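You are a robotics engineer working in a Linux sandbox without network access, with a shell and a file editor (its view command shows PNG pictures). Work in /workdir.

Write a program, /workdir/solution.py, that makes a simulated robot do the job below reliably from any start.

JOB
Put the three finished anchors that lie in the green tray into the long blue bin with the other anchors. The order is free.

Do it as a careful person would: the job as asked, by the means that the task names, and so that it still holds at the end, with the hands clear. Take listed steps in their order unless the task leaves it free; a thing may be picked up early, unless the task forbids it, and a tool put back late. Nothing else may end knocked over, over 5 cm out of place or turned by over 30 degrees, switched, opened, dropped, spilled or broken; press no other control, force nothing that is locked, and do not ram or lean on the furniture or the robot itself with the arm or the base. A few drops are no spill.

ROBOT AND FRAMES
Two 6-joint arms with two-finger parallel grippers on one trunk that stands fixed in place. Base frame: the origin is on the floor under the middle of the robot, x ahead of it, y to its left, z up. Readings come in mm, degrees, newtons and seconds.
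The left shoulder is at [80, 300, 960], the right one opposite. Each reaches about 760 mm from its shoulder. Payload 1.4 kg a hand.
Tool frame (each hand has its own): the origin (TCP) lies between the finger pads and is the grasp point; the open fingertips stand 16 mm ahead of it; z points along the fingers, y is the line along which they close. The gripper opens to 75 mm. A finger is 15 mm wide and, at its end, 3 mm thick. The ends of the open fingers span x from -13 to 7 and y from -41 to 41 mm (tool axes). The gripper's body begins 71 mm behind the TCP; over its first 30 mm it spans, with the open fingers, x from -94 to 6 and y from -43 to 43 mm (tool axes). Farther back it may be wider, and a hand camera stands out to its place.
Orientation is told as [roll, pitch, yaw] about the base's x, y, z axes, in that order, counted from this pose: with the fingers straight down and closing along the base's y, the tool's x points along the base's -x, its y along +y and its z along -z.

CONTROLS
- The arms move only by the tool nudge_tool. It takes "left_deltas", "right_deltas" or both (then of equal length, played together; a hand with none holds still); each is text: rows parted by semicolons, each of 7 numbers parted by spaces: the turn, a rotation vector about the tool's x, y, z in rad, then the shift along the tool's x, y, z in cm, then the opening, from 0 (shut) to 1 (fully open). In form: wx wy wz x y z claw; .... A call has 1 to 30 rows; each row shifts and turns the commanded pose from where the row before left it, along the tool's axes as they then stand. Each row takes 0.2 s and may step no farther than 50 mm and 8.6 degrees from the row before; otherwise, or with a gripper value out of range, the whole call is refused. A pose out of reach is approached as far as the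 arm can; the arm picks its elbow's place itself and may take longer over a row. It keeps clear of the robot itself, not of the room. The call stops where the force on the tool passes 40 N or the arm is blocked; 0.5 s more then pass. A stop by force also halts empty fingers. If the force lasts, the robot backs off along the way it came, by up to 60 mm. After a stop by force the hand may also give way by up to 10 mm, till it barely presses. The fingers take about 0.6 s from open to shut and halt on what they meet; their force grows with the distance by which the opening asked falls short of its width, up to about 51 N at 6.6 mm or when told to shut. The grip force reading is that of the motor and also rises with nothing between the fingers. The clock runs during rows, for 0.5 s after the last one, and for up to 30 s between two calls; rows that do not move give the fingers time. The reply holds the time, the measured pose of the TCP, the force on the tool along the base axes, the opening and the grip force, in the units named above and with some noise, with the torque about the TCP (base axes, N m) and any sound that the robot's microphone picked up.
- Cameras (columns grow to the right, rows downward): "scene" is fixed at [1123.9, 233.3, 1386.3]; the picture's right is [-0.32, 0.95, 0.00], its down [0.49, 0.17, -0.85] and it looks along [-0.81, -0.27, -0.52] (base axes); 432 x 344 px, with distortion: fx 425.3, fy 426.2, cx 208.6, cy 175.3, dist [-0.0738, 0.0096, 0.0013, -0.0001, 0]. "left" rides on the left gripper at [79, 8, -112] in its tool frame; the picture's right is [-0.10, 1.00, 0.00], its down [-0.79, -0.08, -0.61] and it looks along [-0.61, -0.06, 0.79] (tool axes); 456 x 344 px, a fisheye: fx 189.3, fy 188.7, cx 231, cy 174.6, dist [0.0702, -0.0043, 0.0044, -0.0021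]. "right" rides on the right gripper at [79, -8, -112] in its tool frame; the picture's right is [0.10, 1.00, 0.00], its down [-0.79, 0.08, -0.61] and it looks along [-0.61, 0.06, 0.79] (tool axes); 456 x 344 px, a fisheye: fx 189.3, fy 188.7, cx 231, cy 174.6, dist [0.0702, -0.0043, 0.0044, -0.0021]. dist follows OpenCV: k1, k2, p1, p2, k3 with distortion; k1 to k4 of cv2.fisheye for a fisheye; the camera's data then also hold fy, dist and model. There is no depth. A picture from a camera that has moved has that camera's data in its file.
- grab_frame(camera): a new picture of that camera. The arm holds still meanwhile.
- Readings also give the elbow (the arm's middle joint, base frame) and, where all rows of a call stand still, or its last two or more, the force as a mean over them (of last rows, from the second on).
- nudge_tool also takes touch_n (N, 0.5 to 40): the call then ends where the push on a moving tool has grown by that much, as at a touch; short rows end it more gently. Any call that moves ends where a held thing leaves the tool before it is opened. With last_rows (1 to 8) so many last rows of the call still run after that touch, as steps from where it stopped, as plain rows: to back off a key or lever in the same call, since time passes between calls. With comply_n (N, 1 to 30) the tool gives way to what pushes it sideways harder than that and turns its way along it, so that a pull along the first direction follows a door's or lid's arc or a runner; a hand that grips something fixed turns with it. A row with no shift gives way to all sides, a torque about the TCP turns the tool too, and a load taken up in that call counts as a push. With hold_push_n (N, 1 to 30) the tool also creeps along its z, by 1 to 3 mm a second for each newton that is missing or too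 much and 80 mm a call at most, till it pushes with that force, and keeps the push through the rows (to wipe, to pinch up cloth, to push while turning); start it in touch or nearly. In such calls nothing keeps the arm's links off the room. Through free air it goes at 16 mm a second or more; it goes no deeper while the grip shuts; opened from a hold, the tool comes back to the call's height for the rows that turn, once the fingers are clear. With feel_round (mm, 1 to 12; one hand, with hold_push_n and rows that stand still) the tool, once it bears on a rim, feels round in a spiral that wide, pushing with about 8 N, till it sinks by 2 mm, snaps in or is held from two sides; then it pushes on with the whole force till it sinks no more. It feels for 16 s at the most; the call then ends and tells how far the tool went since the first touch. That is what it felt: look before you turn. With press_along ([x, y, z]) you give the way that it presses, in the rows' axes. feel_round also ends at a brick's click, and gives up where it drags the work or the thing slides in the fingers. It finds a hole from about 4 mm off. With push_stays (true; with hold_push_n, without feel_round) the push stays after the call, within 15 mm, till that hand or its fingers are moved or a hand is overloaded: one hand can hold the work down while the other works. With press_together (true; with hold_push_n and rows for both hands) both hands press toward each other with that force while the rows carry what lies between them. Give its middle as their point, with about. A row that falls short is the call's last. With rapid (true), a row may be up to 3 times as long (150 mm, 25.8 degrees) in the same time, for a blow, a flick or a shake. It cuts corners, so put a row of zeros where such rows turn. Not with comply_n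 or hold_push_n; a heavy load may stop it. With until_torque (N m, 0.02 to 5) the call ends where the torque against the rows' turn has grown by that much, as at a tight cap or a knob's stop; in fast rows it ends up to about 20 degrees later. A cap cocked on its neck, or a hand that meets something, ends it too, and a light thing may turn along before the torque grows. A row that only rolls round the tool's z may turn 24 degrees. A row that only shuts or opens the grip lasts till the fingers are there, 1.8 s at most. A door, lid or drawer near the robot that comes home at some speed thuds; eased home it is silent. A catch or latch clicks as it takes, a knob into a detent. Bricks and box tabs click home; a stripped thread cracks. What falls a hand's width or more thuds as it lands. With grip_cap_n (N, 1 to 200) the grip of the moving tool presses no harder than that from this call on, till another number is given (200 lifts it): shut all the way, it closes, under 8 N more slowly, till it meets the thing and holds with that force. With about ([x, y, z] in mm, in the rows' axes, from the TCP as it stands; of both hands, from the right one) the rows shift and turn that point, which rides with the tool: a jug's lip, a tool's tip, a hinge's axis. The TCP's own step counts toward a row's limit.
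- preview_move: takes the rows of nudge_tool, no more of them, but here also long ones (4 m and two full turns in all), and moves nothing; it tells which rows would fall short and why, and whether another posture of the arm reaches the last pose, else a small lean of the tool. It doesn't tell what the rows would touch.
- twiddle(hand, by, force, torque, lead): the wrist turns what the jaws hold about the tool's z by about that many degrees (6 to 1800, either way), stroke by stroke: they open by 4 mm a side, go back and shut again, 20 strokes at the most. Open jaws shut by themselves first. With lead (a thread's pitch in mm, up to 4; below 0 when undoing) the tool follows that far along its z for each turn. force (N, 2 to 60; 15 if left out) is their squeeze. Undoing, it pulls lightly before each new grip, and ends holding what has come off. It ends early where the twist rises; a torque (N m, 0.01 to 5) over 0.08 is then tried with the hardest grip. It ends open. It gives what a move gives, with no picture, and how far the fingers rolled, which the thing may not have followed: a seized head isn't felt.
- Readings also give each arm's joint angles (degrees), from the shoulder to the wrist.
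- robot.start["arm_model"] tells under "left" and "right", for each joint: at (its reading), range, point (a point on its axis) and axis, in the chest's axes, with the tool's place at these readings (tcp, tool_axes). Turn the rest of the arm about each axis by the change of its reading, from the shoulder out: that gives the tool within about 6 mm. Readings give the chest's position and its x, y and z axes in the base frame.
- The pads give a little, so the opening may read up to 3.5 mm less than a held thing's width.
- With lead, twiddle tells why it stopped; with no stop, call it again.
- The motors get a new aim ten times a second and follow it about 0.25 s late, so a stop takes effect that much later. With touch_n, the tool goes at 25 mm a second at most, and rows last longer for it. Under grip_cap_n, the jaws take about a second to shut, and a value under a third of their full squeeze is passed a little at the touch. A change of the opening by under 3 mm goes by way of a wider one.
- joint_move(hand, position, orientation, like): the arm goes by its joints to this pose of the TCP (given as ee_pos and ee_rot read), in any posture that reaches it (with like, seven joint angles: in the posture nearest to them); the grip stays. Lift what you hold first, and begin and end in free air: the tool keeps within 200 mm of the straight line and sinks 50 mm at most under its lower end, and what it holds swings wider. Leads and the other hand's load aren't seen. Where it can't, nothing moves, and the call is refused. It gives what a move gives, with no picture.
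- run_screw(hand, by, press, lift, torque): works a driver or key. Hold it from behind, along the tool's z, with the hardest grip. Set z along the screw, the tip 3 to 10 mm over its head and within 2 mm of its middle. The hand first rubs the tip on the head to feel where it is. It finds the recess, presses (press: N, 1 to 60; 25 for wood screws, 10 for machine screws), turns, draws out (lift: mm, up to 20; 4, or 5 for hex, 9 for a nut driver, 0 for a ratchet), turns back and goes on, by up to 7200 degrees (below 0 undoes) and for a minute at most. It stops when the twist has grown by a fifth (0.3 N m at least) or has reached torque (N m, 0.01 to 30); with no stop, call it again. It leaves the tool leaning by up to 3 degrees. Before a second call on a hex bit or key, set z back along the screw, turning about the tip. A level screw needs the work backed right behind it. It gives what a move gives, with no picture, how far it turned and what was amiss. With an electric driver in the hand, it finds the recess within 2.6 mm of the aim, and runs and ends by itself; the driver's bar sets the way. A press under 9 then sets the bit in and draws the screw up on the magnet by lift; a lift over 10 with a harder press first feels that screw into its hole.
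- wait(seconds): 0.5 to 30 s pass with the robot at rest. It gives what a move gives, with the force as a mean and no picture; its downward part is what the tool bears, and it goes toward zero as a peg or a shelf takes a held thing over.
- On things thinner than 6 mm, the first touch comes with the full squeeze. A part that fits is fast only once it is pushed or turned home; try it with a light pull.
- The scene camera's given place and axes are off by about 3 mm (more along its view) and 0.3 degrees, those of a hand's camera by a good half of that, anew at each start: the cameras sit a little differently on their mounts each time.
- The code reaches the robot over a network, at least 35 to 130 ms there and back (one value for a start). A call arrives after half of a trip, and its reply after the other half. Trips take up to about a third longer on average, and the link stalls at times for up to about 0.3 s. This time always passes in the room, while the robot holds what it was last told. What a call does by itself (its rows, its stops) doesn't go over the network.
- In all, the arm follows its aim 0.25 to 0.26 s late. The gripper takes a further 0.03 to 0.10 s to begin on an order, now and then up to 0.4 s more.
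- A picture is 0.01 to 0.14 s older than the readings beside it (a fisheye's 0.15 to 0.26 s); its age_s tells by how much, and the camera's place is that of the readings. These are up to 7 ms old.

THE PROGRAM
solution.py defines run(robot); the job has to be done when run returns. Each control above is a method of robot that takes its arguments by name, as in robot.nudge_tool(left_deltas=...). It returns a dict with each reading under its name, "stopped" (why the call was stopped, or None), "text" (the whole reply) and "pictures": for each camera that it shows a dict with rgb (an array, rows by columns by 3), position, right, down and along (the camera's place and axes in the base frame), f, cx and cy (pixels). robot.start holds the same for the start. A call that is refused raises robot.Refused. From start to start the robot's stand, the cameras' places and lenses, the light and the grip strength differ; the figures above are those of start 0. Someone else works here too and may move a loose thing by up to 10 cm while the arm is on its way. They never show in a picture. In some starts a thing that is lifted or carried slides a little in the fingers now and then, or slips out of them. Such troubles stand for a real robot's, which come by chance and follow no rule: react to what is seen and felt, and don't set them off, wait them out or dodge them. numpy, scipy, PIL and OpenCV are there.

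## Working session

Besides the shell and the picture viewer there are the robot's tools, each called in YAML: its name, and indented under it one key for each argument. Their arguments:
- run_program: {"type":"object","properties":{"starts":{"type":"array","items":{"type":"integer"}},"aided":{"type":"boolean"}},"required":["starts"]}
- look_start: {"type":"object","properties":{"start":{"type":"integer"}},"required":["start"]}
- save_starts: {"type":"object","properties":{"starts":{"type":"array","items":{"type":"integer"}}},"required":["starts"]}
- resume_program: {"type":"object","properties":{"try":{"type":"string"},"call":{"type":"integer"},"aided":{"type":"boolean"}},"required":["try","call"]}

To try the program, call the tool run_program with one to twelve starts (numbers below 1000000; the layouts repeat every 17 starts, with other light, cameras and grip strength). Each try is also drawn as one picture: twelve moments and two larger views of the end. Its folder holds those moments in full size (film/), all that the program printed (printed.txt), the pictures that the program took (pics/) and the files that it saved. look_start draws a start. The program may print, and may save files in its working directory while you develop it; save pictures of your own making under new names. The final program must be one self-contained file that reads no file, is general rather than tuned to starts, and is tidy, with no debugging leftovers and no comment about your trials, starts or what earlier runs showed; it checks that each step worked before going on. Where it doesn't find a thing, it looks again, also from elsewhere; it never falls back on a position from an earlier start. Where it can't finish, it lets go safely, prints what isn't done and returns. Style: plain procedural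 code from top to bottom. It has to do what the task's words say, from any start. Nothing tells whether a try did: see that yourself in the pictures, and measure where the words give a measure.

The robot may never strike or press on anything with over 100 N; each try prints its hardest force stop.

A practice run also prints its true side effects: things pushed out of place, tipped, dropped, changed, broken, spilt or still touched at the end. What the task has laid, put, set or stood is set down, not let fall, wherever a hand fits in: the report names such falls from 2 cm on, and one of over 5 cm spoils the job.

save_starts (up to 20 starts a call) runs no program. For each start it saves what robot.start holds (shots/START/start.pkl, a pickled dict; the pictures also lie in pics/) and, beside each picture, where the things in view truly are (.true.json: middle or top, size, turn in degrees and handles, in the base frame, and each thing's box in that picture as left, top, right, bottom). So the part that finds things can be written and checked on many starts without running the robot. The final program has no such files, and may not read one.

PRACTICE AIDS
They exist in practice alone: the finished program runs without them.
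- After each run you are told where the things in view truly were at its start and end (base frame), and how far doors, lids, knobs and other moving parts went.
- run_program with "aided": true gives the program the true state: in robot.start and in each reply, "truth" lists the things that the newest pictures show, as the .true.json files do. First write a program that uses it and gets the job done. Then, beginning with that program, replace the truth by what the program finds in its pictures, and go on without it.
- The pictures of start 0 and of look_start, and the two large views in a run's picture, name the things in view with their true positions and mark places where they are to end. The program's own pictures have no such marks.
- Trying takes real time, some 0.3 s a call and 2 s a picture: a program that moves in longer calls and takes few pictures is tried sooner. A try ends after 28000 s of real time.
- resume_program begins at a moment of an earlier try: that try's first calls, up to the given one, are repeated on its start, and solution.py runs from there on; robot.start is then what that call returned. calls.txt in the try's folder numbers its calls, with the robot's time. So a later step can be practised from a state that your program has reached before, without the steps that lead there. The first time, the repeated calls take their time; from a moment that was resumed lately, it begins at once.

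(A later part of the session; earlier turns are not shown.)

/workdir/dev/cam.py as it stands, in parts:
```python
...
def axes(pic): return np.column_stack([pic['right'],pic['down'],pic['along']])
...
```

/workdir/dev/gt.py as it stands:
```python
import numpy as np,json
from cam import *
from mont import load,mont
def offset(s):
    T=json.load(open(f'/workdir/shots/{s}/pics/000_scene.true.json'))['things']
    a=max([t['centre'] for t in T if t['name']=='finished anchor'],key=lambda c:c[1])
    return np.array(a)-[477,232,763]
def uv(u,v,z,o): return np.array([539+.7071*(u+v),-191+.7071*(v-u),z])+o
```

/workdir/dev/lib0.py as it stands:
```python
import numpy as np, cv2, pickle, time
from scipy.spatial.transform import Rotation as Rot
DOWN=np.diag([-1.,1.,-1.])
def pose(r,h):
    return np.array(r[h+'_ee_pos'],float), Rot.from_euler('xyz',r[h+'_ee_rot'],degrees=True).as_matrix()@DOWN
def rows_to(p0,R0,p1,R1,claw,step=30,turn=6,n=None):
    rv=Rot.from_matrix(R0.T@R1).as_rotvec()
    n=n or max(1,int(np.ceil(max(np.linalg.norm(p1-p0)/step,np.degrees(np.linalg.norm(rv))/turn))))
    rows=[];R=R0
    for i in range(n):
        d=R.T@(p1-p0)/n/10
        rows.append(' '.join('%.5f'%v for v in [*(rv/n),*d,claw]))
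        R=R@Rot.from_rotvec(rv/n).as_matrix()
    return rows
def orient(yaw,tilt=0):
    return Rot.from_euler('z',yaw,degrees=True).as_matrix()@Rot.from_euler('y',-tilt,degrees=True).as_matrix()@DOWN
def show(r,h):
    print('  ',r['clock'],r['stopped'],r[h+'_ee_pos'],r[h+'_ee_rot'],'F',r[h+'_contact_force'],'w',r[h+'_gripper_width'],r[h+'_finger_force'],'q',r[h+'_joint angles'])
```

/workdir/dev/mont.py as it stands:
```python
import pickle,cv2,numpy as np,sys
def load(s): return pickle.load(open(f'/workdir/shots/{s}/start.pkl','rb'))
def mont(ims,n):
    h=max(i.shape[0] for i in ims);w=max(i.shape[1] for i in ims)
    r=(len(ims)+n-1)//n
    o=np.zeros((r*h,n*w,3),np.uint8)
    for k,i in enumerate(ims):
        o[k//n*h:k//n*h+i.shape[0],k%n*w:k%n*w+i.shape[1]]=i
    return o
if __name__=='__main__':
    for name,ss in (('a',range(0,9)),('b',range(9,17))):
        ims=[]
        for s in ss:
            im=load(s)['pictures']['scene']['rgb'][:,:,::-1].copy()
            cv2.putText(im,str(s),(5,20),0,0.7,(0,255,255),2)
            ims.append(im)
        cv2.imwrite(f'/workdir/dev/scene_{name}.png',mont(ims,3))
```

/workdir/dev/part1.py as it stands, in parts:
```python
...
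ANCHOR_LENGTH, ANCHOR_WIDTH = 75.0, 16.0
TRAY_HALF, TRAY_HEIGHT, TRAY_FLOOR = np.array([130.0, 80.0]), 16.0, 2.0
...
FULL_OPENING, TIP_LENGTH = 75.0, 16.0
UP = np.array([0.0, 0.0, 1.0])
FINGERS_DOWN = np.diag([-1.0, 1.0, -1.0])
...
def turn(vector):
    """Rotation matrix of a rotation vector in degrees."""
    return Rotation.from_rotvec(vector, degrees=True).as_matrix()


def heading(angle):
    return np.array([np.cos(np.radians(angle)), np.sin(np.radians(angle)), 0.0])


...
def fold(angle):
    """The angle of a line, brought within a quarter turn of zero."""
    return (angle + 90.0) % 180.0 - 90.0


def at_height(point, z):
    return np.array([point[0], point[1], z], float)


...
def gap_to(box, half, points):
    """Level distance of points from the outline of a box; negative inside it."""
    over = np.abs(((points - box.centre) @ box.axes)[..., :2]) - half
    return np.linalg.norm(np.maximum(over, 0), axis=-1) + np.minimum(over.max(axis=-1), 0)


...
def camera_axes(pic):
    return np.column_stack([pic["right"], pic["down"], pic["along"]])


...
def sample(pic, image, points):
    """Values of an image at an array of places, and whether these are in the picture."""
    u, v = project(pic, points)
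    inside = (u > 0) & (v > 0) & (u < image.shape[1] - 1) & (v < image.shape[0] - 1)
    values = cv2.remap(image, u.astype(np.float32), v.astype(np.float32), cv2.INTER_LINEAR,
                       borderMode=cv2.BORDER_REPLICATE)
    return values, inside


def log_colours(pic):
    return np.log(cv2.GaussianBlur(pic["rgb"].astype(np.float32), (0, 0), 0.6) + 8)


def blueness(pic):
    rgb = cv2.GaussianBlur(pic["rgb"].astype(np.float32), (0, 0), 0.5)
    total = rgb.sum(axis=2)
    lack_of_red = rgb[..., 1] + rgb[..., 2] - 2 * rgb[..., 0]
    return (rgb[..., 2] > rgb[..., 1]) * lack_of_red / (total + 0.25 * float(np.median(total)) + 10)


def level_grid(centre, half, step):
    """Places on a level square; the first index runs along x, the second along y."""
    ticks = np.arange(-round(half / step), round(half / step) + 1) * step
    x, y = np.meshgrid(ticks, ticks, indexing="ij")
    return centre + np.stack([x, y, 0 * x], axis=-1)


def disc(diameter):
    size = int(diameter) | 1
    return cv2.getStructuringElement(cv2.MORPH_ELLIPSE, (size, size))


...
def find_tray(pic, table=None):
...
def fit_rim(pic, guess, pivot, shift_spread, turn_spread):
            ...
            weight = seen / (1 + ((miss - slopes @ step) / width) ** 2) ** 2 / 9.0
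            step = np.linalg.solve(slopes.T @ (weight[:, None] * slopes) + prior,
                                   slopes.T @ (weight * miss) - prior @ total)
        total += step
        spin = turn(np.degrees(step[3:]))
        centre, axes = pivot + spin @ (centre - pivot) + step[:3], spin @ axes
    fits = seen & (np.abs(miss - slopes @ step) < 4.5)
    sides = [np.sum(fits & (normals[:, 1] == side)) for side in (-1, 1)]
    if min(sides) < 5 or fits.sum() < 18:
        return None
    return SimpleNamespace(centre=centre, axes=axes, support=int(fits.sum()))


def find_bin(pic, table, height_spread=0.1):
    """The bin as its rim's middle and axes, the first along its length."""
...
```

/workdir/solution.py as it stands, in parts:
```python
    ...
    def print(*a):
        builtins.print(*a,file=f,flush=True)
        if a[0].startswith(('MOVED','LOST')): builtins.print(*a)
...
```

View /workdir/dev/v.png

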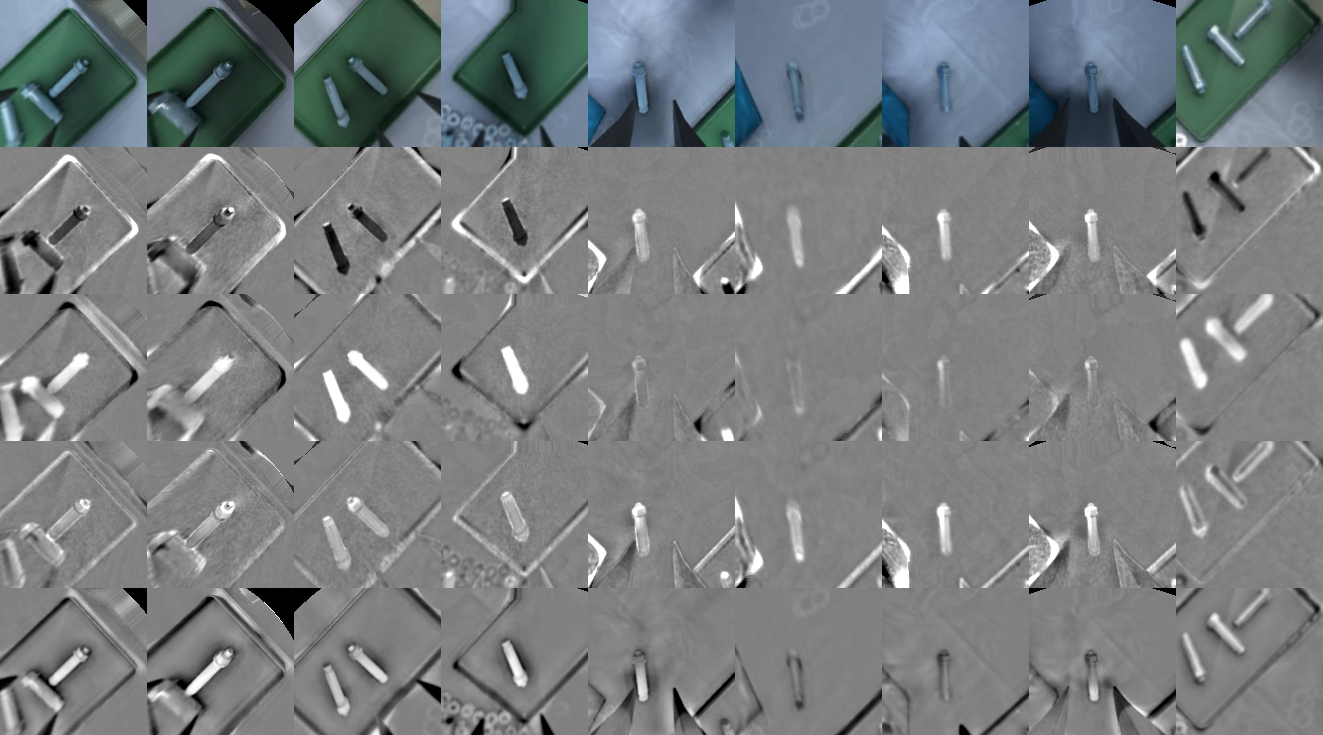

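```bash
cd /workdir/dev && cat > part2.py <<'EOF'


# ---------------------------------------------------------------- finding the anchors

def own_hand_mask(pic, tcp, axes, opening):
    """The part of a hand camera's picture that its own fingers and gripper hide."""
    mask = np.zeros(pic["rgb"].shape[:2], np.uint8)
    inner = opening / 2 - 2
    parts = [[(x, side * (inner + y), z) for z, xs, thick in ((19, (-12, 9), 7), (-62, (-30, 32), 26))
              for x in xs for y in (0, thick)] for side in (-1, 1)]
    parts.append([(x, y, z) for x, z in ((-94, -62), (10, -62), (10, -110)) for y in (-60, 0, 60)])
    for corners in parts:
        local = (tcp + np.array(corners, float) @ axes.T - pic["position"]) @ camera_axes(pic)
        radius = np.hypot(local[:, 0], local[:, 1])
        pixels = local[:, :2] * (pic["f"] * 1.04 * np.arctan2(radius, local[:, 2]) / radius)[:, None]
        cv2.fillConvexPoly(mask, cv2.convexHull(np.int32(pixels + [pic["cx"], pic["cy"]])), 1)
    return mask


def narrow_excess(image, seen):
    """By how much narrow things exceed their surroundings, from the places that are seen."""
    lowest = cv2.erode(np.where(seen, image, np.float32(9)), disc(41 / CELL))
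    excess = image - cv2.dilate(np.where(seen, lowest, np.float32(-9)), disc(41 / CELL))
    return excess - np.median(excess[seen]) if seen.any() else 0 * image


def steel_map(pic, places):
    """How much places look like steel on the green tray or on the cloth (0 to 1), and which are seen."""
    colours, seen = sample(pic, log_colours(pic), places)
    covered = np.float32(blueness(pic) > 0.45) + pic.get("hidden", 0)
    seen &= sample(pic, np.float32(covered), places)[0] < 0.5
    red, green, blue = np.moveaxis(cv2.GaussianBlur(colours, (0, 0), 0.8), -1, 0)
    on_tray = narrow_excess(blue - green, seen) / 0.15
    on_cloth = (blue > green) * narrow_excess(green - red, seen) / 0.1
    glint = (blue > green - 0.02) * (narrow_excess(green, seen) - 0.3) / 0.25
    return np.float32(np.clip(np.max([on_tray, on_cloth, glint], axis=0), 0, 1) * seen), seen


def bar_kernels(yaw):
    """Masks of an anchor's core and of the strips beside it."""
    cells = level_grid(np.zeros(3), 44, CELL) @ turn([0, 0, yaw])
    along, across = np.abs(cells[..., 0]), np.abs(cells[..., 1])
    reach = np.clip((ANCHOR_LENGTH / 2 - along) / CELL + 0.5, 0, 1)
    core, flanks = reach * np.clip(3 - across / CELL, 0, 1), reach * np.clip(2 - np.abs(across - 17) / CELL, 0, 1)
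    return [np.float32(kernel / kernel.sum()) for kernel in (core, flanks)]


def measure_bar(steel, seen, corner, centre, yaw):
    """Middle, direction and length of the bar that lies near a first guess."""
    along, across = np.arange(-56.0, 57.0), np.arange(-20.0, 21.0)
    core, flanks = np.abs(across) <= 5, np.abs(across) >= 15
    for _ in range(3):
        points = centre + along[:, None, None] * heading(yaw) + across[:, None] * heading(yaw + 90)
        cells = np.moveaxis((points - corner)[..., :2] / CELL, -1, 0)
        strip, known = (ndimage.map_coordinates(np.float32(image), cells, order=1) for image in (steel, seen))
        beside = strip[:, flanks].sum(axis=1) / (known[:, flanks].sum(axis=1) + 1)
        profile = ndimage.gaussian_filter1d(np.clip(strip[:, core].mean(axis=1) - beside, 0, 1), 1.5)
        gain = np.r_[0, np.cumsum(profile - 0.45 * np.median(profile[np.abs(along) < 30]))]
        last = int(np.argmax(gain - np.minimum.accumulate(gain)))
        first = int(np.argmin(gain[:last + 1]))
        if last - first < 20:
            return None
        body = strip[first:last] * (np.abs(across) <= 12)
        offsets = body @ across / (body.sum(axis=1) + 1e-3)
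        middle = (along[first] + along[last - 1]) / 2
        slope, offset = np.polyfit(along[first:last] - middle, offsets, 1, w=profile[first:last] + 1e-3)
        centre = centre + middle * heading(yaw) + offset * heading(yaw + 90)
        yaw += np.degrees(np.arctan(slope))
    return SimpleNamespace(centre=centre, yaw=fold(yaw), length=float(last - first))


def find_bars(pic, places, allowed):
    """Steel bars of about an anchor's size that lie on the level of the places, the clearest first."""
    steel, seen = steel_map(pic, places)
    yaws = np.arange(-90, 90, 7.5)
    scores = []
    for yaw in yaws:
        core, flanks = bar_kernels(yaw)
        beside = cv2.filter2D(steel, -1, flanks) / np.maximum(cv2.filter2D(np.float32(seen), -1, flanks), 0.3)
        scores.append(cv2.filter2D(steel, -1, core) - beside)
    score, best = np.max(scores, axis=0) * allowed, np.argmax(scores, axis=0)
    bars = []
    while score.max() > 0.33 and len(bars) < 12:
        peak = np.unravel_index(np.argmax(score), score.shape)
        guess = SimpleNamespace(centre=places[peak], yaw=yaws[best[peak]])
        bar = measure_bar(steel, seen, places[0, 0], guess.centre, guess.yaw)
        if bar is not None and all(distance_to(other, bar.centre) > 12 for other in bars):
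            bar.score = float(score[peak])
            ray = bar.centre - pic["position"]
            bar.length -= 0.8 * ANCHOR_WIDTH * abs(ray @ heading(bar.yaw) / ray[2])
            bars.append(bar)
        score[distance_to(guess, places) < 14] = 0
    return bars


def distance_to(anchor, points):
    """Level distance of points from an anchor's axis."""
    local = np.abs((points - anchor.centre) @ turn([0, 0, anchor.yaw]))
    return np.hypot(np.maximum(local[..., 0] - ANCHOR_LENGTH / 2, 0), local[..., 1])
EOF
sed -i 's/^UP = np.array/CELL = 2.0\nUP = np.array/' part1.py
cat > build.sh <<'EOF'
#!/bin/bash
cd /workdir/dev
cat part[0-9].py > sol.py
EOF
chmod +x build.sh; ./build.sh
cat > t9.py <<'EOF'
import pickle,glob,cv2,numpy as np, sol as S,time,json
from mont import mont,load
from lib0 import pose
import gt
np.set_printoptions(suppress=True,precision=1,linewidth=200)
from collections import defaultdict
st=defaultdict(list); ims=[]
for s in range(6,18):
    D=pickle.load(open(f'../runs/006_start{s}/D.pkl','rb'))
    for k,(tag,c,p,T,r) in enumerate(D):
        if tag not in('high','hover'): continue
        P,R=pose(r,'left'); p['hidden']=S.own_hand_mask(p,P,R,r['left_gripper_width'])
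        A=[t for t in T if t['name']=='finished anchor']
        t=min(A,key=lambda t:np.linalg.norm(np.array(t['centre'][:2])-P[:2]))
        g=S.level_grid(np.array([*P[:2],763]),110,2)
        B=S.find_bars(p,g,np.linalg.norm(g-g[55,55],axis=-1)<45)
        if s==8 and k%10<3:
            im=p['rgb'][:,:,::-1].copy(); im[p['hidden']>0,2]=120; ims.append(im)
        if not B: print('none',s,k); continue
        b=min(B,key=lambda b:np.linalg.norm(b.centre-t['centre']))
        e=(b.centre-t['centre'])@S.turn([0,0,b.yaw])
        st[(k//10,k%10)].append([e[0],e[1],S.fold(b.yaw-t['yaw']),b.length,b.score*100,len(B)])
for k,v in st.items():
    v=np.array(v); print(k,'min',v.min(0),'max',v.max(0))
cv2.imwrite('v.png',mont(ims[:6],3))
v=[]
for s in list(range(34))+[45,46,50]:
    p=load(s)['pictures']['scene']; T=json.load(open(f'/workdir/shots/{s}/pics/000_scene.true.json'))['things']
    tr=S.find_tray(p,750); g=S.level_grid(S.at_height(tr.centre,763),180,2)
    t0=time.process_time(); B=S.find_bars(p,g,S.gap_to(tr,S.TRAY_HALF,g)<-4)
    if len(B)!=3: print(s,B)
    for b in B:
        t=min([t for t in T if t['name']=='finished anchor'],key=lambda t:np.linalg.norm(b.centre-t['centre']))
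        e=(b.centre-t['centre'])@S.turn([0,0,b.yaw]); v.append([e[0],e[1],S.fold(b.yaw-t['yaw']),b.length,b.score*100])
v=np.array(v); print(v.min(0),v.mean(0),v.max(0),time.process_time()-t0)
EOF
python t9.py
```

```text
(0, 0) min [ -2.4  -5.5 -89.5  70.7  92.6   1. ] max [20.7  3.7 90.  78.7 98.4  3. ]
(0, 1) min [ -6.1  -1.7 -89.5  55.4  85.9   1. ] max [25.6  4.2 89.7 74.6 94.9  3. ]
(0, 2) min [-15.5  -2.5 -89.4  44.1  75.9   1. ] max [22.2  2.4 89.6 62.4 94.3  2. ]
(1, 0) min [ -2.9 -14.4 -75.8  69.1  95.9   1. ] max [15.   6.4  1.  79.6 97.9  2. ]
(1, 1) min [ -3.5  -6.2 -75.6  62.1  90.7   1. ] max [ 9.2  5.8  1.5 74.  95.9  3. ]
(1, 2) min [ -4.   -5.1 -75.7  54.4  91.6   1. ] max [12.9  4.1  1.  83.1 96.8  2. ]
(2, 0) min [-15.9 -33.3 -85.3  69.7  51.5   1. ] max [ 42.8  11.2 -76.3  86.   97.3   1. ]
(2, 1) min [ -2.4 -15.5 -85.2  64.9  83.4   1. ] max [ 28.9   8.8 -77.1  89.7  97.2   2. ]
(2, 2) min [ -7.7 -14.  -89.9  61.   81.8   1. ] max [ 29.2   6.3 -79.7  85.7  96.9   2. ]
(1, 3) min [  2.6   0.4 -75.2  58.2  95.5   2. ] max [  2.6   0.4 -75.2  58.2  95.5   2. ]
(2, 3) min [  4.2   0.  -79.4  70.   96.6   1. ] max [  4.2   0.  -79.4  70.   96.6   1. ]
(2, 4) min [  4.7   0.7 -80.7  69.   97.3   1. ] max [  4.7   0.7 -80.7  69.   97.3   1. ]
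0 [namespace(centre=array([550.9, 142.4, 763. ]), yaw=np.float64(20.448867773382972), length=np.float64(71.32152000084018), score=0.9776160717010498), namespace(centre=array([475.3, 233.4, 763. ]), yaw=np.float64(-38.69601069029524), length=np.float64(75.60251791454672), score=0.8722737431526184), namespace(centre=array([514.5, 190. , 763. ]), yaw=np.float64(39.28034608995176), length=np.float64(75.7508241049777), score=0.8641251921653748), namespace(centre=array([638.2, 191.2, 763. ]), yaw=np.float64(-68.54919495114292), length=np.float64(42.15786294660788), score=0.4494340717792511), namespace(centre=array([596.7, 161.1, 763. ]), yaw=np.float64(22.519039349499565), length=np.float64(101.43196363136252), score=0.3388385474681854)]
1 [namespace(centre=array([430.1, 197.5, 763. ]), yaw=np.float64(-40.99036347071109), length=np.float64(81.03778451327653), score=0.9325715899467468), namespace(centre=array([507.2, 106. , 763. ]), yaw=np.float64(19.894981220505656), length=np.float64(75.88721084671276), score=0.8920809030532837), namespace(centre=array([470.8, 155.8, 763. ]), yaw=np.float64(37.48474174580198), length=np.float64(77.53210189555654), score=0.7330065965652466), namespace(centre=array([427.2, 273.7, 763. ]), yaw=np.float64(45.16420771234132), length=np.float64(83.01616605376559), score=0.3491845726966858)]
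2 [namespace(centre=array([511.5, 202.1, 763. ]), yaw=np.float64(-47.8956304650981), length=np.float64(78.0142015699662), score=0.9276260137557983), namespace(centre=array([590. , 109.6, 763. ]), yaw=np.float64(22.319985208631977), length=np.float64(78.68770710371726), score=0.7602385878562927), namespace(centre=array([554.9, 159.5, 763. ]), yaw=np.float64(44.3377848617628), length=np.float64(75.04576367662335), score=0.6990441083908081), namespace(centre=array([547.6, 180.1, 763. ]), yaw=np.float64(-14.974757100092134), length=np.float64(73.50489082671135), score=0.3952796757221222), namespace(centre=array([552.2, 123.4, 763. ]), yaw=np.float64(-54.86706428959366), length=np.float64(69.1557448620976), score=0.33073827624320984)]
3 [namespace(centre=array([469. , 237.3, 763. ]), yaw=np.float64(-44.58715718581811), length=np.float64(84.11651168463277), score=0.9604403972625732), namespace(centre=array([544.8, 147.1, 763. ]), yaw=np.float64(20.87398191685287), length=np.float64(76.69145860573467), score=0.9401615858078003), namespace(centre=array([508.1, 196.3, 763. ]), yaw=np.float64(43.072632183369194), length=np.float64(80.52975103922158), score=0.8760173916816711), namespace(centre=array([488.4, 200.2, 763. ]), yaw=np.float64(-81.25986395615615), length=np.float64(68.35599993618096), score=0.4022231101989746)]
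4 [namespace(centre=array([434. , 194.9, 763. ]), yaw=np.float64(-43.618001686185394), length=np.float64(79.22348073903666), score=0.9666125774383545), namespace(centre=array([511.8, 103.3, 763. ]), yaw=np.float64(20.155034060105407), length=np.float64(76.22593113543076), score=0.8236753940582275), namespace(centre=array([475.3, 152.2, 763. ]), yaw=np.float64(37.92384264882888), length=np.float64(77.82848365828255), score=0.6748074293136597), namespace(centre=array([367. , 201.7, 763. ]), yaw=np.float64(48.23939390671461), length=np.float64(61.619364203508034), score=0.4165746569633484)]
5 [namespace(centre=array([506.4, 194.8, 763. ]), yaw=np.float64(-45.330780305248716), length=np.float64(77.81468967927592), score=0.9319047927856445), namespace(centre=array([583.9, 103.1, 763. ]), yaw=np.float64(21.53617906159934), length=np.float64(79.0314030008766), score=0.8000186085700989), namespace(centre=array([549.6, 153.4, 763. ]), yaw=np.float64(44.066318083783244), length=np.float64(78.3938197322903), score=0.725090742111206), namespace(centre=array([439.6, 201.7, 763. ]), yaw=np.float64(44.39351473545355), length=np.float64(63.071554912065004), score=0.3641854226589203), namespace(centre=array([546.5, 115.5, 763. ]), yaw=np.float64(-55.30095927565026), length=np.float64(69.18722060890606), score=0.3536369800567627)]
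8 [namespace(centre=array([590.4, 110.7, 763. ]), yaw=np.float64(20.56030678837162), length=np.float64(72.33197571006802), score=0.9705027937889099), namespace(centre=array([515.3, 201.6, 763. ]), yaw=np.float64(-41.30073904582145), length=np.float64(75.47011688296823), score=0.9554340839385986), namespace(centre=array([554.7, 159.1, 763. ]), yaw=np.float64(41.514229228138674), length=np.float64(77.57286059552436), score=0.8855444192886353), namespace(centre=array([674.6, 160.2, 763. ]), yaw=np.float64(-66.0501115668441), length=np.float64(42.69193084821593), score=0.4380556643009186), namespace(centre=array([533.7, 166.2, 763. ]), yaw=np.float64(-82.54219527688308), length=np.float64(74.31394015591768), score=0.3552839457988739)]
9 [namespace(centre=array([473.1, 233.7, 763. ]), yaw=np.float64(-43.96569819244772), length=np.float64(80.36861043273092), score=0.9561545848846436), namespace(centre=array([549.7, 140.5, 763. ]), yaw=np.float64(20.096694060047156), length=np.float64(72.90337105683382), score=0.7879540920257568), namespace(centre=array([514.5, 190. , 763. ]), yaw=np.float64(37.84505999340632), length=np.float64(76.2687221209912), score=0.6507799625396729), namespace(centre=array([511.9, 210.5, 763. ]), yaw=np.float64(-16.017779689197198), length=np.float64(63.7021834550077), score=0.48479264974594116), namespace(centre=array([416.1, 244.7, 763. ]), yaw=np.float64(38.177120303850415), length=np.float64(72.45309193896328), score=0.4509356915950775)]
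10 [namespace(centre=array([443.2, 202.5, 763. ]), yaw=np.float64(-42.74646028224205), length=np.float64(80.66516395706873), score=0.9568287134170532), namespace(centre=array([520.4, 110. , 763. ]), yaw=np.float64(20.054069065252378), length=np.float64(74.4682195637444), score=0.7933768033981323), namespace(centre=array([485.1, 159.7, 763. ]), yaw=np.float64(37.44641262951414), length=np.float64(78.27069583860393), score=0.6758690476417542), namespace(centre=array([377.3, 210.2, 763. ]), yaw=np.float64(45.581885410064075), length=np.float64(57.579829126620396), score=0.44171714782714844), namespace(centre=array([443.1, 276.2, 763. ]), yaw=np.float64(42.83518417318979), length=np.float64(80.63318527851997), score=0.377701997756958), namespace(centre=array([479.9, 123.1, 763. ]), yaw=np.float64(-52.56099147077365), length=np.float64(69.98876649490299), score=0.3556700050830841)]
12 [namespace(centre=array([514. , 100.4, 763. ]), yaw=np.float64(20.839837744001187), length=np.float64(71.4689572883723), score=0.9569875001907349), namespace(centre=array([439.4, 189.7, 763. ]), yaw=np.float64(-43.053750634547015), length=np.float64(79.57083794040136), score=0.9278708100318909), namespace(centre=array([477.4, 149.5, 763. ]), yaw=np.float64(42.8611799853862), length=np.float64(72.942822808738), score=0.8096565008163452), namespace(centre=array([395.3, 217. , 763. ]), yaw=np.float64(-24.539243437718056), length=np.float64(106.16280251751444), score=0.3520902991294861)]
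15 [namespace(centre=array([512.4, 200.5, 763. ]), yaw=np.float64(-40.07232612245329), length=np.float64(79.82874089138029), score=0.9316757917404175), namespace(centre=array([588.4, 108.9, 763. ]), yaw=np.float64(19.299243285883577), length=np.float64(71.55597775666595), score=0.8797967433929443), namespace(centre=array([551.7, 157.8, 763. ]), yaw=np.float64(36.8156124099244), length=np.float64(77.31589739332694), score=0.7412295341491699), namespace(centre=array([434.9, 199. , 763. ]), yaw=np.float64(43.12151356342011), length=np.float64(73.49142680409348), score=0.34558889269828796)]
16 [namespace(centre=array([502.8, 213.2, 763. ]), yaw=np.float64(-47.61588454189783), length=np.float64(79.01189846408052), score=0.9408336877822876), namespace(centre=array([583.4, 118. , 763. ]), yaw=np.float64(21.948509433118502), length=np.float64(79.77754380456484), score=0.6635767221450806), namespace(centre=array([546.9, 168.4, 763. ]), yaw=np.float64(44.89499578530214), length=np.float64(78.03657887718587), score=0.6612911224365234), namespace(centre=array([526.1, 170.9, 763. ]), yaw=np.float64(-81.18378980568833), length=np.float64(60.37098144267659), score=0.538692831993103), namespace(centre=array([539.4, 189.7, 763. ]), yaw=np.float64(-16.08444765939656), length=np.float64(74.52553576363871), score=0.39895254373550415)]
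18 [namespace(centre=array([513.2, 110.7, 763. ]), yaw=np.float64(20.40824696398758), length=np.float64(71.67777697157207), score=0.9582023620605469), namespace(centre=array([438.7, 200.5, 763. ]), yaw=np.float64(-41.95096198615781), length=np.float64(77.71078409338378), score=0.9536756277084351), namespace(centre=array([476.9, 159.1, 763. ]), yaw=np.float64(42.88724365601581), length=np.float64(74.34436217002607), score=0.8903436064720154), namespace(centre=array([396.9, 224.8, 763. ]), yaw=np.float64(-20.61831533732868), length=np.float64(105.04034712257834), score=0.3708684742450714), namespace(centre=array([457.1, 165.7, 763. ]), yaw=np.float64(-81.25872973890733), length=np.float64(71.55896570483242), score=0.3379737436771393), namespace(centre=array([561. , 128.7, 763. ]), yaw=np.float64(20.834862041054564), length=np.float64(106.50800798532092), score=0.3362458646297455)]
21 [namespace(centre=array([438.6, 195.8, 763. ]), yaw=np.float64(-42.783811704189496), length=np.float64(76.73223636027991), score=0.9609017968177795), namespace(centre=array([514.7, 105.7, 763. ]), yaw=np.float64(20.47891588818348), length=np.float64(73.35179468942852), score=0.9540364146232605), namespace(centre=array([478.2, 153.9, 763. ]), yaw=np.float64(43.29954282462907), length=np.float64(76.31982273637027), score=0.9016873836517334), namespace(centre=array([456.8, 159. , 763. ]), yaw=np.float64(-81.89851547573721), length=np.float64(74.2247751938507), score=0.39722010493278503), namespace(centre=array([627.7, 112.6, 763. ]), yaw=np.float64(-68.51657628348208), length=np.float64(88.31299030647818), score=0.3673943877220154), namespace(centre=array([403.7, 233.9, 763. ]), yaw=np.float64(-49.28696817277322), length=np.float64(107.48969457681243), score=0.3412317931652069)]
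22 [namespace(centre=array([516. , 195.7, 763. ]), yaw=np.float64(-43.27865022030696), length=np.float64(81.42601784538772), score=0.9699092507362366), namespace(centre=array([591.2, 105.9, 763. ]), yaw=np.float64(21.002945387107303), length=np.float64(74.34176125012733), score=0.9595013856887817), namespace(centre=array([555.3, 154.7, 763. ]), yaw=np.float64(42.86144336517205), length=np.float64(78.24184270192072), score=0.8473037481307983), namespace(centre=array([535.6, 158.2, 763. ]), yaw=np.float64(-81.87299488845098), length=np.float64(67.72142327167025), score=0.3884392976760864)]
24 [namespace(centre=array([518.2, 104.1, 763. ]), yaw=np.float64(20.725510959855725), length=np.float64(70.07751988134471), score=0.9544898271560669), namespace(centre=array([442.4, 194.1, 763. ]), yaw=np.float64(-43.59116729827771), length=np.float64(72.96429413038928), score=0.9423714876174927), namespace(centre=array([481.8, 152.3, 763. ]), yaw=np.float64(44.00148459757119), length=np.float64(70.59226856889252), score=0.8892190456390381), namespace(centre=array([362.2, 214.5, 763. ]), yaw=np.float64(-1.9932820520574808), length=np.float64(104.91618220270078), score=0.4335131347179413)]
25 [namespace(centre=array([594.9, 105.4, 763. ]), yaw=np.float64(19.785850681197402), length=np.float64(71.27322068393994), score=0.9512549042701721), namespace(centre=array([520.7, 196.1, 763. ]), yaw=np.float64(-38.750596130372394), length=np.float64(80.23071155739305), score=0.9143951535224915), namespace(centre=array([558.7, 153.8, 763. ]), yaw=np.float64(37.22767602190402), length=np.float64(77.32270635365953), score=0.7506953477859497), namespace(centre=array([698.9, 120.2, 763. ]), yaw=np.float64(-85.23197113901429), length=np.float64(57.07728925150558), score=0.34541571140289307)]
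26 [namespace(centre=array([475.7, 227.5, 763. ]), yaw=np.float64(-42.65857561195037), length=np.float64(82.77131029971449), score=0.9552992582321167), namespace(centre=array([551.1, 137.7, 763. ]), yaw=np.float64(20.659300355391935), length=np.float64(74.64995737312293), score=0.9502876400947571), namespace(centre=array([515.6, 186.6, 763. ]), yaw=np.float64(42.45145344424111), length=np.float64(78.6870020826223), score=0.8100240230560303), namespace(centre=array([514.5, 207.5, 763. ]), yaw=np.float64(-7.751115827054875), length=np.float64(62.80611345435036), score=0.4595733880996704), namespace(centre=array([495.5, 190.9, 763. ]), yaw=np.float64(-81.83325027216806), length=np.float64(69.54123286984955), score=0.39691823720932007)]
27 [namespace(centre=array([446.1, 196.3, 763. ]), yaw=np.float64(-43.65778180598635), length=np.float64(78.97896207367239), score=0.972053050994873), namespace(centre=array([521.6, 106.3, 763. ]), yaw=np.float64(20.37313668359613), length=np.float64(76.01705914031426), score=0.9043534398078918), namespace(centre=array([485.8, 155.6, 763. ]), yaw=np.float64(39.92678724151955), length=np.float64(77.84660632680448), score=0.7642898559570312), namespace(centre=array([441.4, 271.6, 763. ]), yaw=np.float64(45.83175899966835), length=np.float64(85.7277940592373), score=0.41495031118392944), namespace(centre=array([377.7, 205.5, 763. ]), yaw=np.float64(45.32243112948299), length=np.float64(57.11938405808578), score=0.3984639346599579), namespace(centre=array([465.1, 160.5, 763. ]), yaw=np.float64(-79.43553843663399), length=np.float64(67.86368095682097), score=0.3919515013694763)]
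28 [namespace(centre=array([513.1, 201.2, 763. ]), yaw=np.float64(-43.55875818974733), length=np.float64(75.72482360273543), score=0.9717846512794495), namespace(centre=array([590.1, 110.7, 763. ]), yaw=np.float64(21.698212273058672), length=np.float64(76.63907713920072), score=0.9558107852935791), namespace(centre=array([553.9, 159.7, 763. ]), yaw=np.float64(42.84447088435175), length=np.float64(79.5217867583264), score=0.8825488090515137), namespace(centre=array([475.7, 234.9, 763. ]), yaw=np.float64(-41.14423180783792), length=np.float64(100.92291943815988), score=0.35659685730934143)]
30 [namespace(centre=array([512.4, 194.2, 763. ]), yaw=np.float64(-42.6736258350318), length=np.float64(78.46479612267372), score=0.9616931080818176), namespace(centre=array([587.4, 105.1, 763. ]), yaw=np.float64(21.18859274398821), length=np.float64(73.34179555931576), score=0.9574205875396729), namespace(centre=array([550.9, 153.3, 763. ]), yaw=np.float64(44.194456981669816), length=np.float64(76.04073268389408), score=0.8777469992637634), namespace(centre=array([532.4, 156.8, 763. ]), yaw=np.float64(-82.93117310103727), length=np.float64(67.82862935273133), score=0.3712792992591858)]
31 [namespace(centre=array([517.1, 195.1, 763. ]), yaw=np.float64(-47.56233452356322), length=np.float64(76.96041897218637), score=0.9407764673233032), namespace(centre=array([595.8, 101.4, 763. ]), yaw=np.float64(22.652130425728814), length=np.float64(77.94239096376577), score=0.7193824052810669), namespace(centre=array([560.1, 151.6, 763. ]), yaw=np.float64(44.71292881069064), length=np.float64(78.8167022083474), score=0.7062575817108154), namespace(centre=array([539.1, 153.1, 763. ]), yaw=np.float64(-82.50113809970219), length=np.float64(61.41219982510595), score=0.5199470520019531), namespace(centre=array([553.8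, 172.2, 763. ]), yaw=np.float64(-15.529751213850773), length=np.float64(72.89762313648919), score=0.404799222946167), namespace(centre=array([556.3, 114. , 763. ]), yaw=np.float64(-53.1102031733502), length=np.float64(69.26750359384378), score=0.3613033890724182)]
32 [namespace(centre=array([590.1, 107.4, 763. ]), yaw=np.float64(20.500480302353168), length=np.float64(72.09884497433889), score=0.9415100812911987), namespace(centre=array([515.5, 196.6, 763. ]), yaw=np.float64(-43.727456183385875), length=np.float64(77.01363117507026), score=0.8372225761413574), namespace(centre=array([553.4, 156. , 763. ]), yaw=np.float64(43.423611340311595), length=np.float64(74.66246655898594), score=0.8263605833053589), namespace(centre=array([534.8, 160.5, 763. ]), yaw=np.float64(-81.1017834756097), length=np.float64(68.90387242211993), score=0.37557414174079895)]
33 [namespace(centre=array([506.9, 191.5, 763. ]), yaw=np.float64(-44.090177162180204), length=np.float64(79.11235672073838), score=0.9698668122291565), namespace(centre=array([584.2, 100. , 763. ]), yaw=np.float64(19.817712248331034), length=np.float64(74.62117762886012), score=0.8316531181335449), namespace(centre=array([548.1, 149. , 763. ]), yaw=np.float64(38.46976308089083), length=np.float64(78.51696599882654), score=0.6795463562011719), namespace(centre=array([440., 199., 763.]), yaw=np.float64(45.748837933039255), length=np.float64(59.52564620620636), score=0.4309985041618347)]
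45 [namespace(centre=array([505.5, 205.9, 763. ]), yaw=np.float64(-42.858959632810716), length=np.float64(79.1347242891536), score=0.9487389326095581), namespace(centre=array([583.3, 112.8, 763. ]), yaw=np.float64(19.67140281250329), length=np.float64(73.804610341715), score=0.7950471043586731), namespace(centre=array([547.5, 162.4, 763. ]), yaw=np.float64(36.337903856829854), length=np.float64(77.48012428816797), score=0.6877844333648682), namespace(centre=array([445. , 217.3, 763. ]), yaw=np.float64(41.48144696641285), length=np.float64(69.00030264747613), score=0.4025888442993164)]
50 [namespace(centre=array([582.7,  99.4, 763. ]), yaw=np.float64(20.217166710777917), length=np.float64(73.42025412113443), score=0.9600194692611694), namespace(centre=array([507.2, 189.4, 763. ]), yaw=np.float64(-37.906228762817555), length=np.float64(80.95445655315146), score=0.8827925324440002), namespace(centre=array([545.3, 147.2, 763. ]), yaw=np.float64(37.985058374322165), length=np.float64(79.26791213667663), score=0.7460978627204895), namespace(centre=array([690.6, 116.4, 763. ]), yaw=np.float64(-81.88897792735091), length=np.float64(51.24072478226364), score=0.3677157163619995)]
[-80.3 -27.6 -90.   42.2  33.1] [ -4.1   5.9 -32.4  75.8  72.9] [ 54.6 109.6  89.9 107.5  98.4] 0.27033088299999974
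```

View /workdir/dev/v.png

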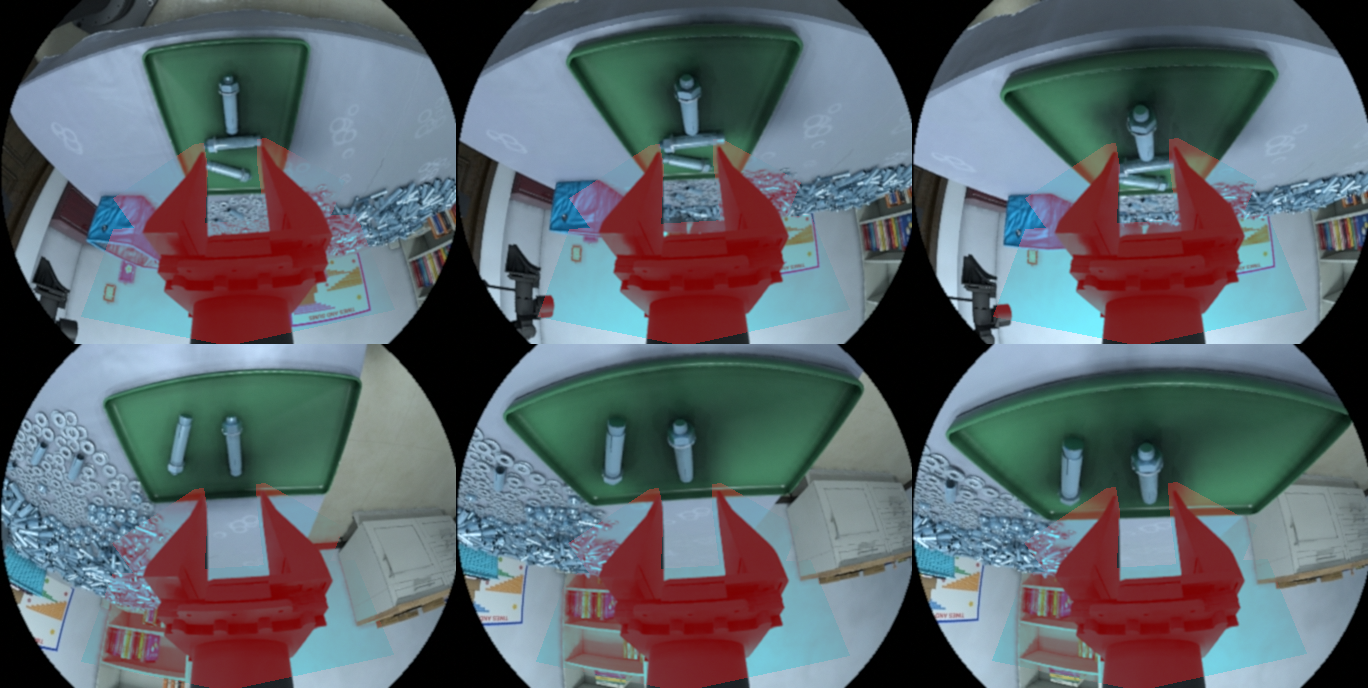

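```bash
cd /workdir/dev && python - <<'EOF'
s=open('part2.py').read()
s=s.replace("((19, (-12, 9), 7), (-62, (-30, 32), 26))","((19, (-12, 8), 6), (-62, (-30, 18), 20))")
s=s.replace("""    on_cloth = (blue > green) * narrow_excess(green - red, seen) / 0.1
    glint = (blue > green - 0.02) * (narrow_excess(green, seen) - 0.3) / 0.25
    return np.float32(np.clip(np.max([on_tray, on_cloth, glint], axis=0), 0, 1) * seen), seen
""","""    by_tray = cv2.dilate(np.uint8(seen & (green > blue) & (green - red > 0.2)), disc(14 / CELL))
    on_cloth = np.maximum(narrow_excess(green - red, seen) / 0.1, (narrow_excess(green, seen) - 0.3) / 0.25)
    return np.float32(np.clip(np.maximum(on_tray, on_cloth * (1 - by_tray)), 0, 1) * seen), seen
""")
i=s.index("def find_bars("); j=s.index("def distance_to(")
s=s[:i]+'''def find_bars(pic, places, allowed):
    """Steel bars of about an anchor's size that lie on the level of the places, the clearest first."""
    steel, seen = steel_map(pic, places)
    yaws = np.arange(-90, 90, 7.5)
    kernels = [bar_kernels(yaw) for yaw in yaws]
    shares = [np.maximum(cv2.filter2D(np.float32(seen), -1, flanks), 0.3) for _, flanks in kernels]
    bars = []
    for _ in range(6):
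        scores = allowed * np.array([cv2.filter2D(steel, -1, core) - cv2.filter2D(steel, -1, flanks) / share
                                     for (core, flanks), share in zip(kernels, shares)])
        best, *peak = np.unravel_index(np.argmax(scores), scores.shape)
        if scores.max() < 0.42:
            break
        guess = SimpleNamespace(centre=places[tuple(peak)], yaw=yaws[best])
        bar = measure_bar(steel, seen, places[0, 0], guess.centre, guess.yaw)
        steel[distance_to(bar or guess, places) < 11] = 0
        if bar is not None:
            ray = bar.centre - pic["position"]
            bar.length -= 0.4 * ANCHOR_WIDTH * abs(ray @ heading(bar.yaw) / ray[2])
            bar.score = float(scores.max())
            bars.append(bar)
    return bars


'''+s[j:]
open('part2.py','w').write(s)
s=open('t9.py').read()
s=s.replace("print(s,B)","print(s,[(b.centre[:2].round().tolist(),round(b.length),round(b.score,2)) for b in B[3:]])")
open('t9.py','w').write(s)
EOF
./build.sh; python t9.py; python - <<'EOF'
import sys; sys.path.insert(0,'/workdir/dev')
from mont import load
m=load(0)['arm_model']['left']
for k,v in m.items(): print(k,v)
EOF
```

```text
(0, 0) min [ -2.4  -5.5 -89.5  74.4  92.6   1. ] max [20.7  3.7 90.  82.8 98.4  2. ]
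(0, 1) min [ -4.8  -1.6 -89.3  64.1  87.2   1. ] max [26.9  4.2 89.7 87.2 94.9  2. ]
(0, 2) min [-10.1  -2.5 -89.7  53.   78.5   1. ] max [25.7  2.6 89.3 80.3 96.   2. ]
(1, 0) min [ -2.9 -14.4 -75.8  73.1  96.    1. ] max [15.   6.4  1.  83.8 97.9  2. ]
(1, 1) min [ -3.5  -6.2 -75.6  69.5  90.6   1. ] max [ 9.2  5.8  1.5 81.5 95.9  2. ]
(1, 2) min [ -3.5  -5.1 -75.7  62.6  91.3   1. ] max [12.9  4.1  1.1 93.6 96.9  2. ]
(2, 0) min [-15.9 -33.3 -85.3  73.4  51.6   1. ] max [ 42.8  11.2 -76.3  91.5  97.2   1. ]
(2, 1) min [ -2.4 -15.5 -85.5  72.   42.3   1. ] max [ 28.9   8.8 -77.1  99.8  97.2   2. ]
(2, 2) min [ -7.2 -14.  -89.8  70.4  81.6   1. ] max [ 29.2   6.4 -79.7  98.9  96.9   1. ]
(1, 3) min [  2.6   0.4 -75.2  68.6  95.6   1. ] max [  2.6   0.4 -75.2  68.6  95.6   1. ]
(2, 3) min [  4.2   0.  -79.4  77.5  96.6   1. ] max [  4.2   0.  -79.4  77.5  96.6   1. ]
(2, 4) min [  4.7   0.7 -80.7  79.5  97.3   1. ] max [  4.7   0.7 -80.7  79.5  97.3   1. ]
0 [([638.0, 191.0], 44, 0.45)]
4 [([383.0, 218.0], 108, 0.5)]
5 [([447.0, 209.0], 84, 0.43)]
8 [([675.0, 160.0], 44, 0.44)]
9 [([423.0, 254.0], 102, 0.47)]
10 [([394.0, 227.0], 108, 0.54)]
16 [([589.0, 105.0], 66, 0.48)]
24 [([341.0, 217.0], 77, 0.45)]
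27 [([426.0, 256.0], 112, 0.47)]
33 [([457.0, 216.0], 108, 0.52)]
45 [([455.0, 229.0], 101, 0.46)]
[-100.5   -9.7  -90.    43.6   43.2] [ -4.    4.5 -43.6  81.   84.9] [ 31.2  98.5  89.9 112.2  98.3] 0.544544369999997
at [0.27, 26.69, 0.0, 93.32, 59.78, 90.11, -0.25]
range [[-148.0, 173.0], [-88.0, 118.0], [0.0, 0.0], [2.0, 175.0], [-88.0, 88.0], [2.0, 178.0], [-118.0, 118.0]]
point [[60.0, 300.0, -40.9], [80.0, 299.9, 0.0], [80.0, 299.9, 0.0], [198.6, 299.3, 235.9], [440.7, 298.2, 165.3], [480.5, 298.0, 91.5], [441.2, 298.3, 56.0]]
axis [[0.0, 0.0, -1.0], [0.0047, 1.0, 0.0], [0.0, 0.0, 0.0], [0.0047, 1.0, 0.0], [0.0047, 1.0, 0.0], [1.0, -0.0047, 0.0038], [-0.0038, -0.0018, 1.0]]
slides [False, False, False, False, False, False, False]
tcp [397.7, 298.9, -75.2]
tool_axes [[-1.0, 0.0091, -0.0038], [0.0091, 1.0, 0.0019], [0.0038, 0.0018, -1.0]]
```

```bash
cd /workdir/runs && grep -h -A2 feel 006_start8/log.txt | cut -c1-170 | head -18
```

```text
feel [786.4, 782.6, 780.9, 777.2, 774.1, 770.3, 770.0, 769.8] cmd 760.0 [-1.1, 0.0, 4.4]
relieve 12.5  [514.8, 196.3, 770.6] [0.6, -32.2, -45.2] F [2.3, -0.4, -0.7] w 44.8 []
shut 13.7  [515.1, 196.3, 770.8] [0.6, -32.2, -45.2] F [1.3, -0.8, -0.4] w 12.8 []
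--
feel [863.3, 861.3, 856.6, 855.9, 852.8, 849.6, 846.2, 842.2, 841.9, 841.1] cmd 833.0 [-3.2, 3.5, 1.5]
   held down [10.  1.  7.] [526.0, -175.0, 829.0] 104
open 28.8  [525.8, -177.0, 840.7] [-0.1, -50.6, -45.1] F [1.3, -0.8, 1.9] w 26.8 []
--
feel [788.0, 785.1, 781.9, 779.8, 776.1, 773.6, 773.0, 772.9] cmd 760.0 [2.1, -1.5, 4.0]
relieve 45.4  [554.9, 155.4, 773.6] [-1.1, -32.1, 45.5] F [-0.8, 1.1, 0.7] w 44.9 []
shut 46.4  [554.4, 156.7, 773.5] [-0.8, -32.0, 45.5] F [1.2, -0.2, -0.6] w 12.5 []
--
feel [864.5, 858.9, 855.4, 854.9, 851.9, 848.6, 846.0, 843.8, 840.4, 838.0, 832.9, 831.8, 831.4, 831.1] cmd 821.0 [1.0, -1.1, 1.4]
   held down [14.  0.  5.] [503.0, -189.0, 817.0] 105
open 65.1  [510.8, -191.2, 832.1] [0.0, -50.9, -45.0] F [0.9, -0.2, 1.9] w 26.6 []
--
feel [792.5, 788.7, 786.3, 783.1, 779.7, 776.0, 773.0, 772.5, 772.6] cmd 757.0 [-2.5, 1.6, 3.8]
relieve 81.9  [573.8, 114.5, 773.9] [-1.4, -34.0, 5.3] F [2.9, -0.5, -2.9] w 44.7 []
```

```bash
cd /workdir/dev && python - <<'EOF'
s=open('part1.py').read()
s=s.replace('''    inside = (u > 0) & (v > 0) & (u < image.shape[1] - 1) & (v < image.shape[0] - 1)
    values = cv2.remap(image, u.astype(np.float32), v.astype(np.float32), cv2.INTER_LINEAR,
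                       borderMode=cv2.BORDER_REPLICATE)
    return values, inside
''','''    u, v = np.float32(u), np.float32(v)
    seen = (u > 0) & (v > 0) & (u < image.shape[1] - 1) & (v < image.shape[0] - 1)
    if "hidden" in pic:
        seen &= cv2.remap(pic["hidden"], u, v, cv2.INTER_NEAREST) == 0
    return cv2.remap(image, u, v, cv2.INTER_LINEAR, borderMode=cv2.BORDER_REPLICATE), seen
''').replace('and whether these are in the picture.','and whether the picture shows these.')
s=s.replace('''    if min(sides) < 5 or fits.sum() < 18:
        return None
    return SimpleNamespace(centre=centre, axes=axes, support=int(fits.sum()))''','''    if min(sides) < 5 or fits.sum() < 18 or fits.sum() - sum(sides) < 4:
        return None
    return SimpleNamespace(centre=centre, axes=axes)''')
s=s.replace("CELL = 2.0\n",'''CELL = 2.0          # side of a cell in the views from above
FEEL_STEP = 3.0     # how far the hand is told to sink between two readings
SIDES = {"left": 1, "right": -1}
''')
open('part1.py','w').write(s)
s=open('part2.py').read()
s=s.replace('''    covered = np.float32(blueness(pic) > 0.45) + pic.get("hidden", 0)
    seen &= sample(pic, np.float32(covered), places)[0] < 0.5
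''','''    seen &= sample(pic, blueness(pic), places)[0] < 0.45
''')
s+='''

def bare_room(pic, places, tray):
    """For each place on the table, how far the bare cloth reaches around it."""
    colours, seen = sample(pic, log_colours(pic), places)
    colours = cv2.GaussianBlur(colours, (0, 0), 1.5)
    tint, light = np.diff(colours, axis=-1), colours[..., 1]
    smooth = seen & (cv2.morphologyEx(light, cv2.MORPH_GRADIENT, disc(5)) < 0.14)
    around_tray = smooth & (np.abs(gap_to(tray, TRAY_HALF, places) - 45) < 20) & (tint[..., 1] > 0)
    if not around_tray.any():
        return np.zeros(seen.shape)
    bare = smooth & (np.abs(tint - np.median(tint[around_tray], axis=0)).max(axis=-1) < 0.07)
    specks = cv2.morphologyEx(np.uint8(~bare), cv2.MORPH_OPEN, disc(3))
    return ndimage.distance_transform_edt(np.pad(1 - specks, 1))[1:-1, 1:-1] * CELL
'''
open('part2.py','w').write(s)
EOF
./build.sh; cat > t10.py <<'EOF'
import cv2,numpy as np, sol as S,gt
from mont import mont,load
ims=[]
for s in list(range(34))+[45,46]:
    p=load(s)['pictures']['scene']; tr=S.find_tray(p,750); b=S.find_bin(p,750)
    g=S.level_grid(S.at_height((tr.centre+b.centre)/2,750),300,2)
    room=S.bare_room(p,g,tr)
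    gap=S.gap_to(b,S.BIN_HALF,g)
    merit=np.minimum(np.minimum(room,gap-45),75)-0.1*np.linalg.norm(g[...,:2]-[420,0],axis=-1)
    k=np.unravel_index(np.argmax(merit),merit.shape)
    im=S.sample(p,p['rgb'],g)[0][:,:,::-1].copy(); im[room==0,2]=200
    cv2.circle(im,(int(k[1]),int(k[0])),int(room[k]/2),(0,255,255),2)
    cv2.putText(im,str(s),(3,22),0,.8,(0,255,255),2)
    print(s,(g[k]-gt.offset(s))[:2].round(),round(room[k]),round(gap[k]),end=' | ')
    ims.append(cv2.resize(im,(160,160),interpolation=cv2.INTER_AREA))
cv2.imwrite('v.png',mont(ims,9))
EOF
python t10.py
```

```text
0 [389.  31.] 103 121 | 1 [406.  50.] 75 121 | 2 [341.  90.] 75 194 | 3 [384.  36.] 93 121 | 4 [408.  55.] 75 129 | 5 [376.  77.] 75 167 | 6 [393.  26.] 96 120 | 7 [411.  52.] 75 120 | 8 [384.  36.] 110 127 | 9 [410.  61.] 75 131 | 10 [421.  54.] 77 120 | 11 [384.  36.] 112 133 | 12 [412.  43.] 75 120 | 13 [388.  51.] 75 140 | 14 [385.  35.] 99 123 | 15 [383.  36.] 84 128 | 16 [342. 122.] 75 211 | 17 [412.  47.] 76 121 | 18 [410.  54.] 76 120 | 19 [385.  34.] 91 123 | 20 [398.  21.] 76 121 | 21 [413.  51.] 75 121 | 22 [385.  34.] 102 130 | 23 [399.  39.] 76 121 | 24 [413.  48.] 76 121 | 25 [384.  36.] 106 136 | 26 [391.  28.] 94 120 | 27 [421.  56.] 75 121 | 28 [384.  34.] 92 127 | 29 [412.  55.] 76 121 | 30 [384.  35.] 106 131 | 31 [345.  80.] 75 195 | 32 [383.  35.] 112 129 | 33 [393.  63.] 75 145 | 45 [392.  59.] 75 134 | 46 [412.  39.] 75 121 | 
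```

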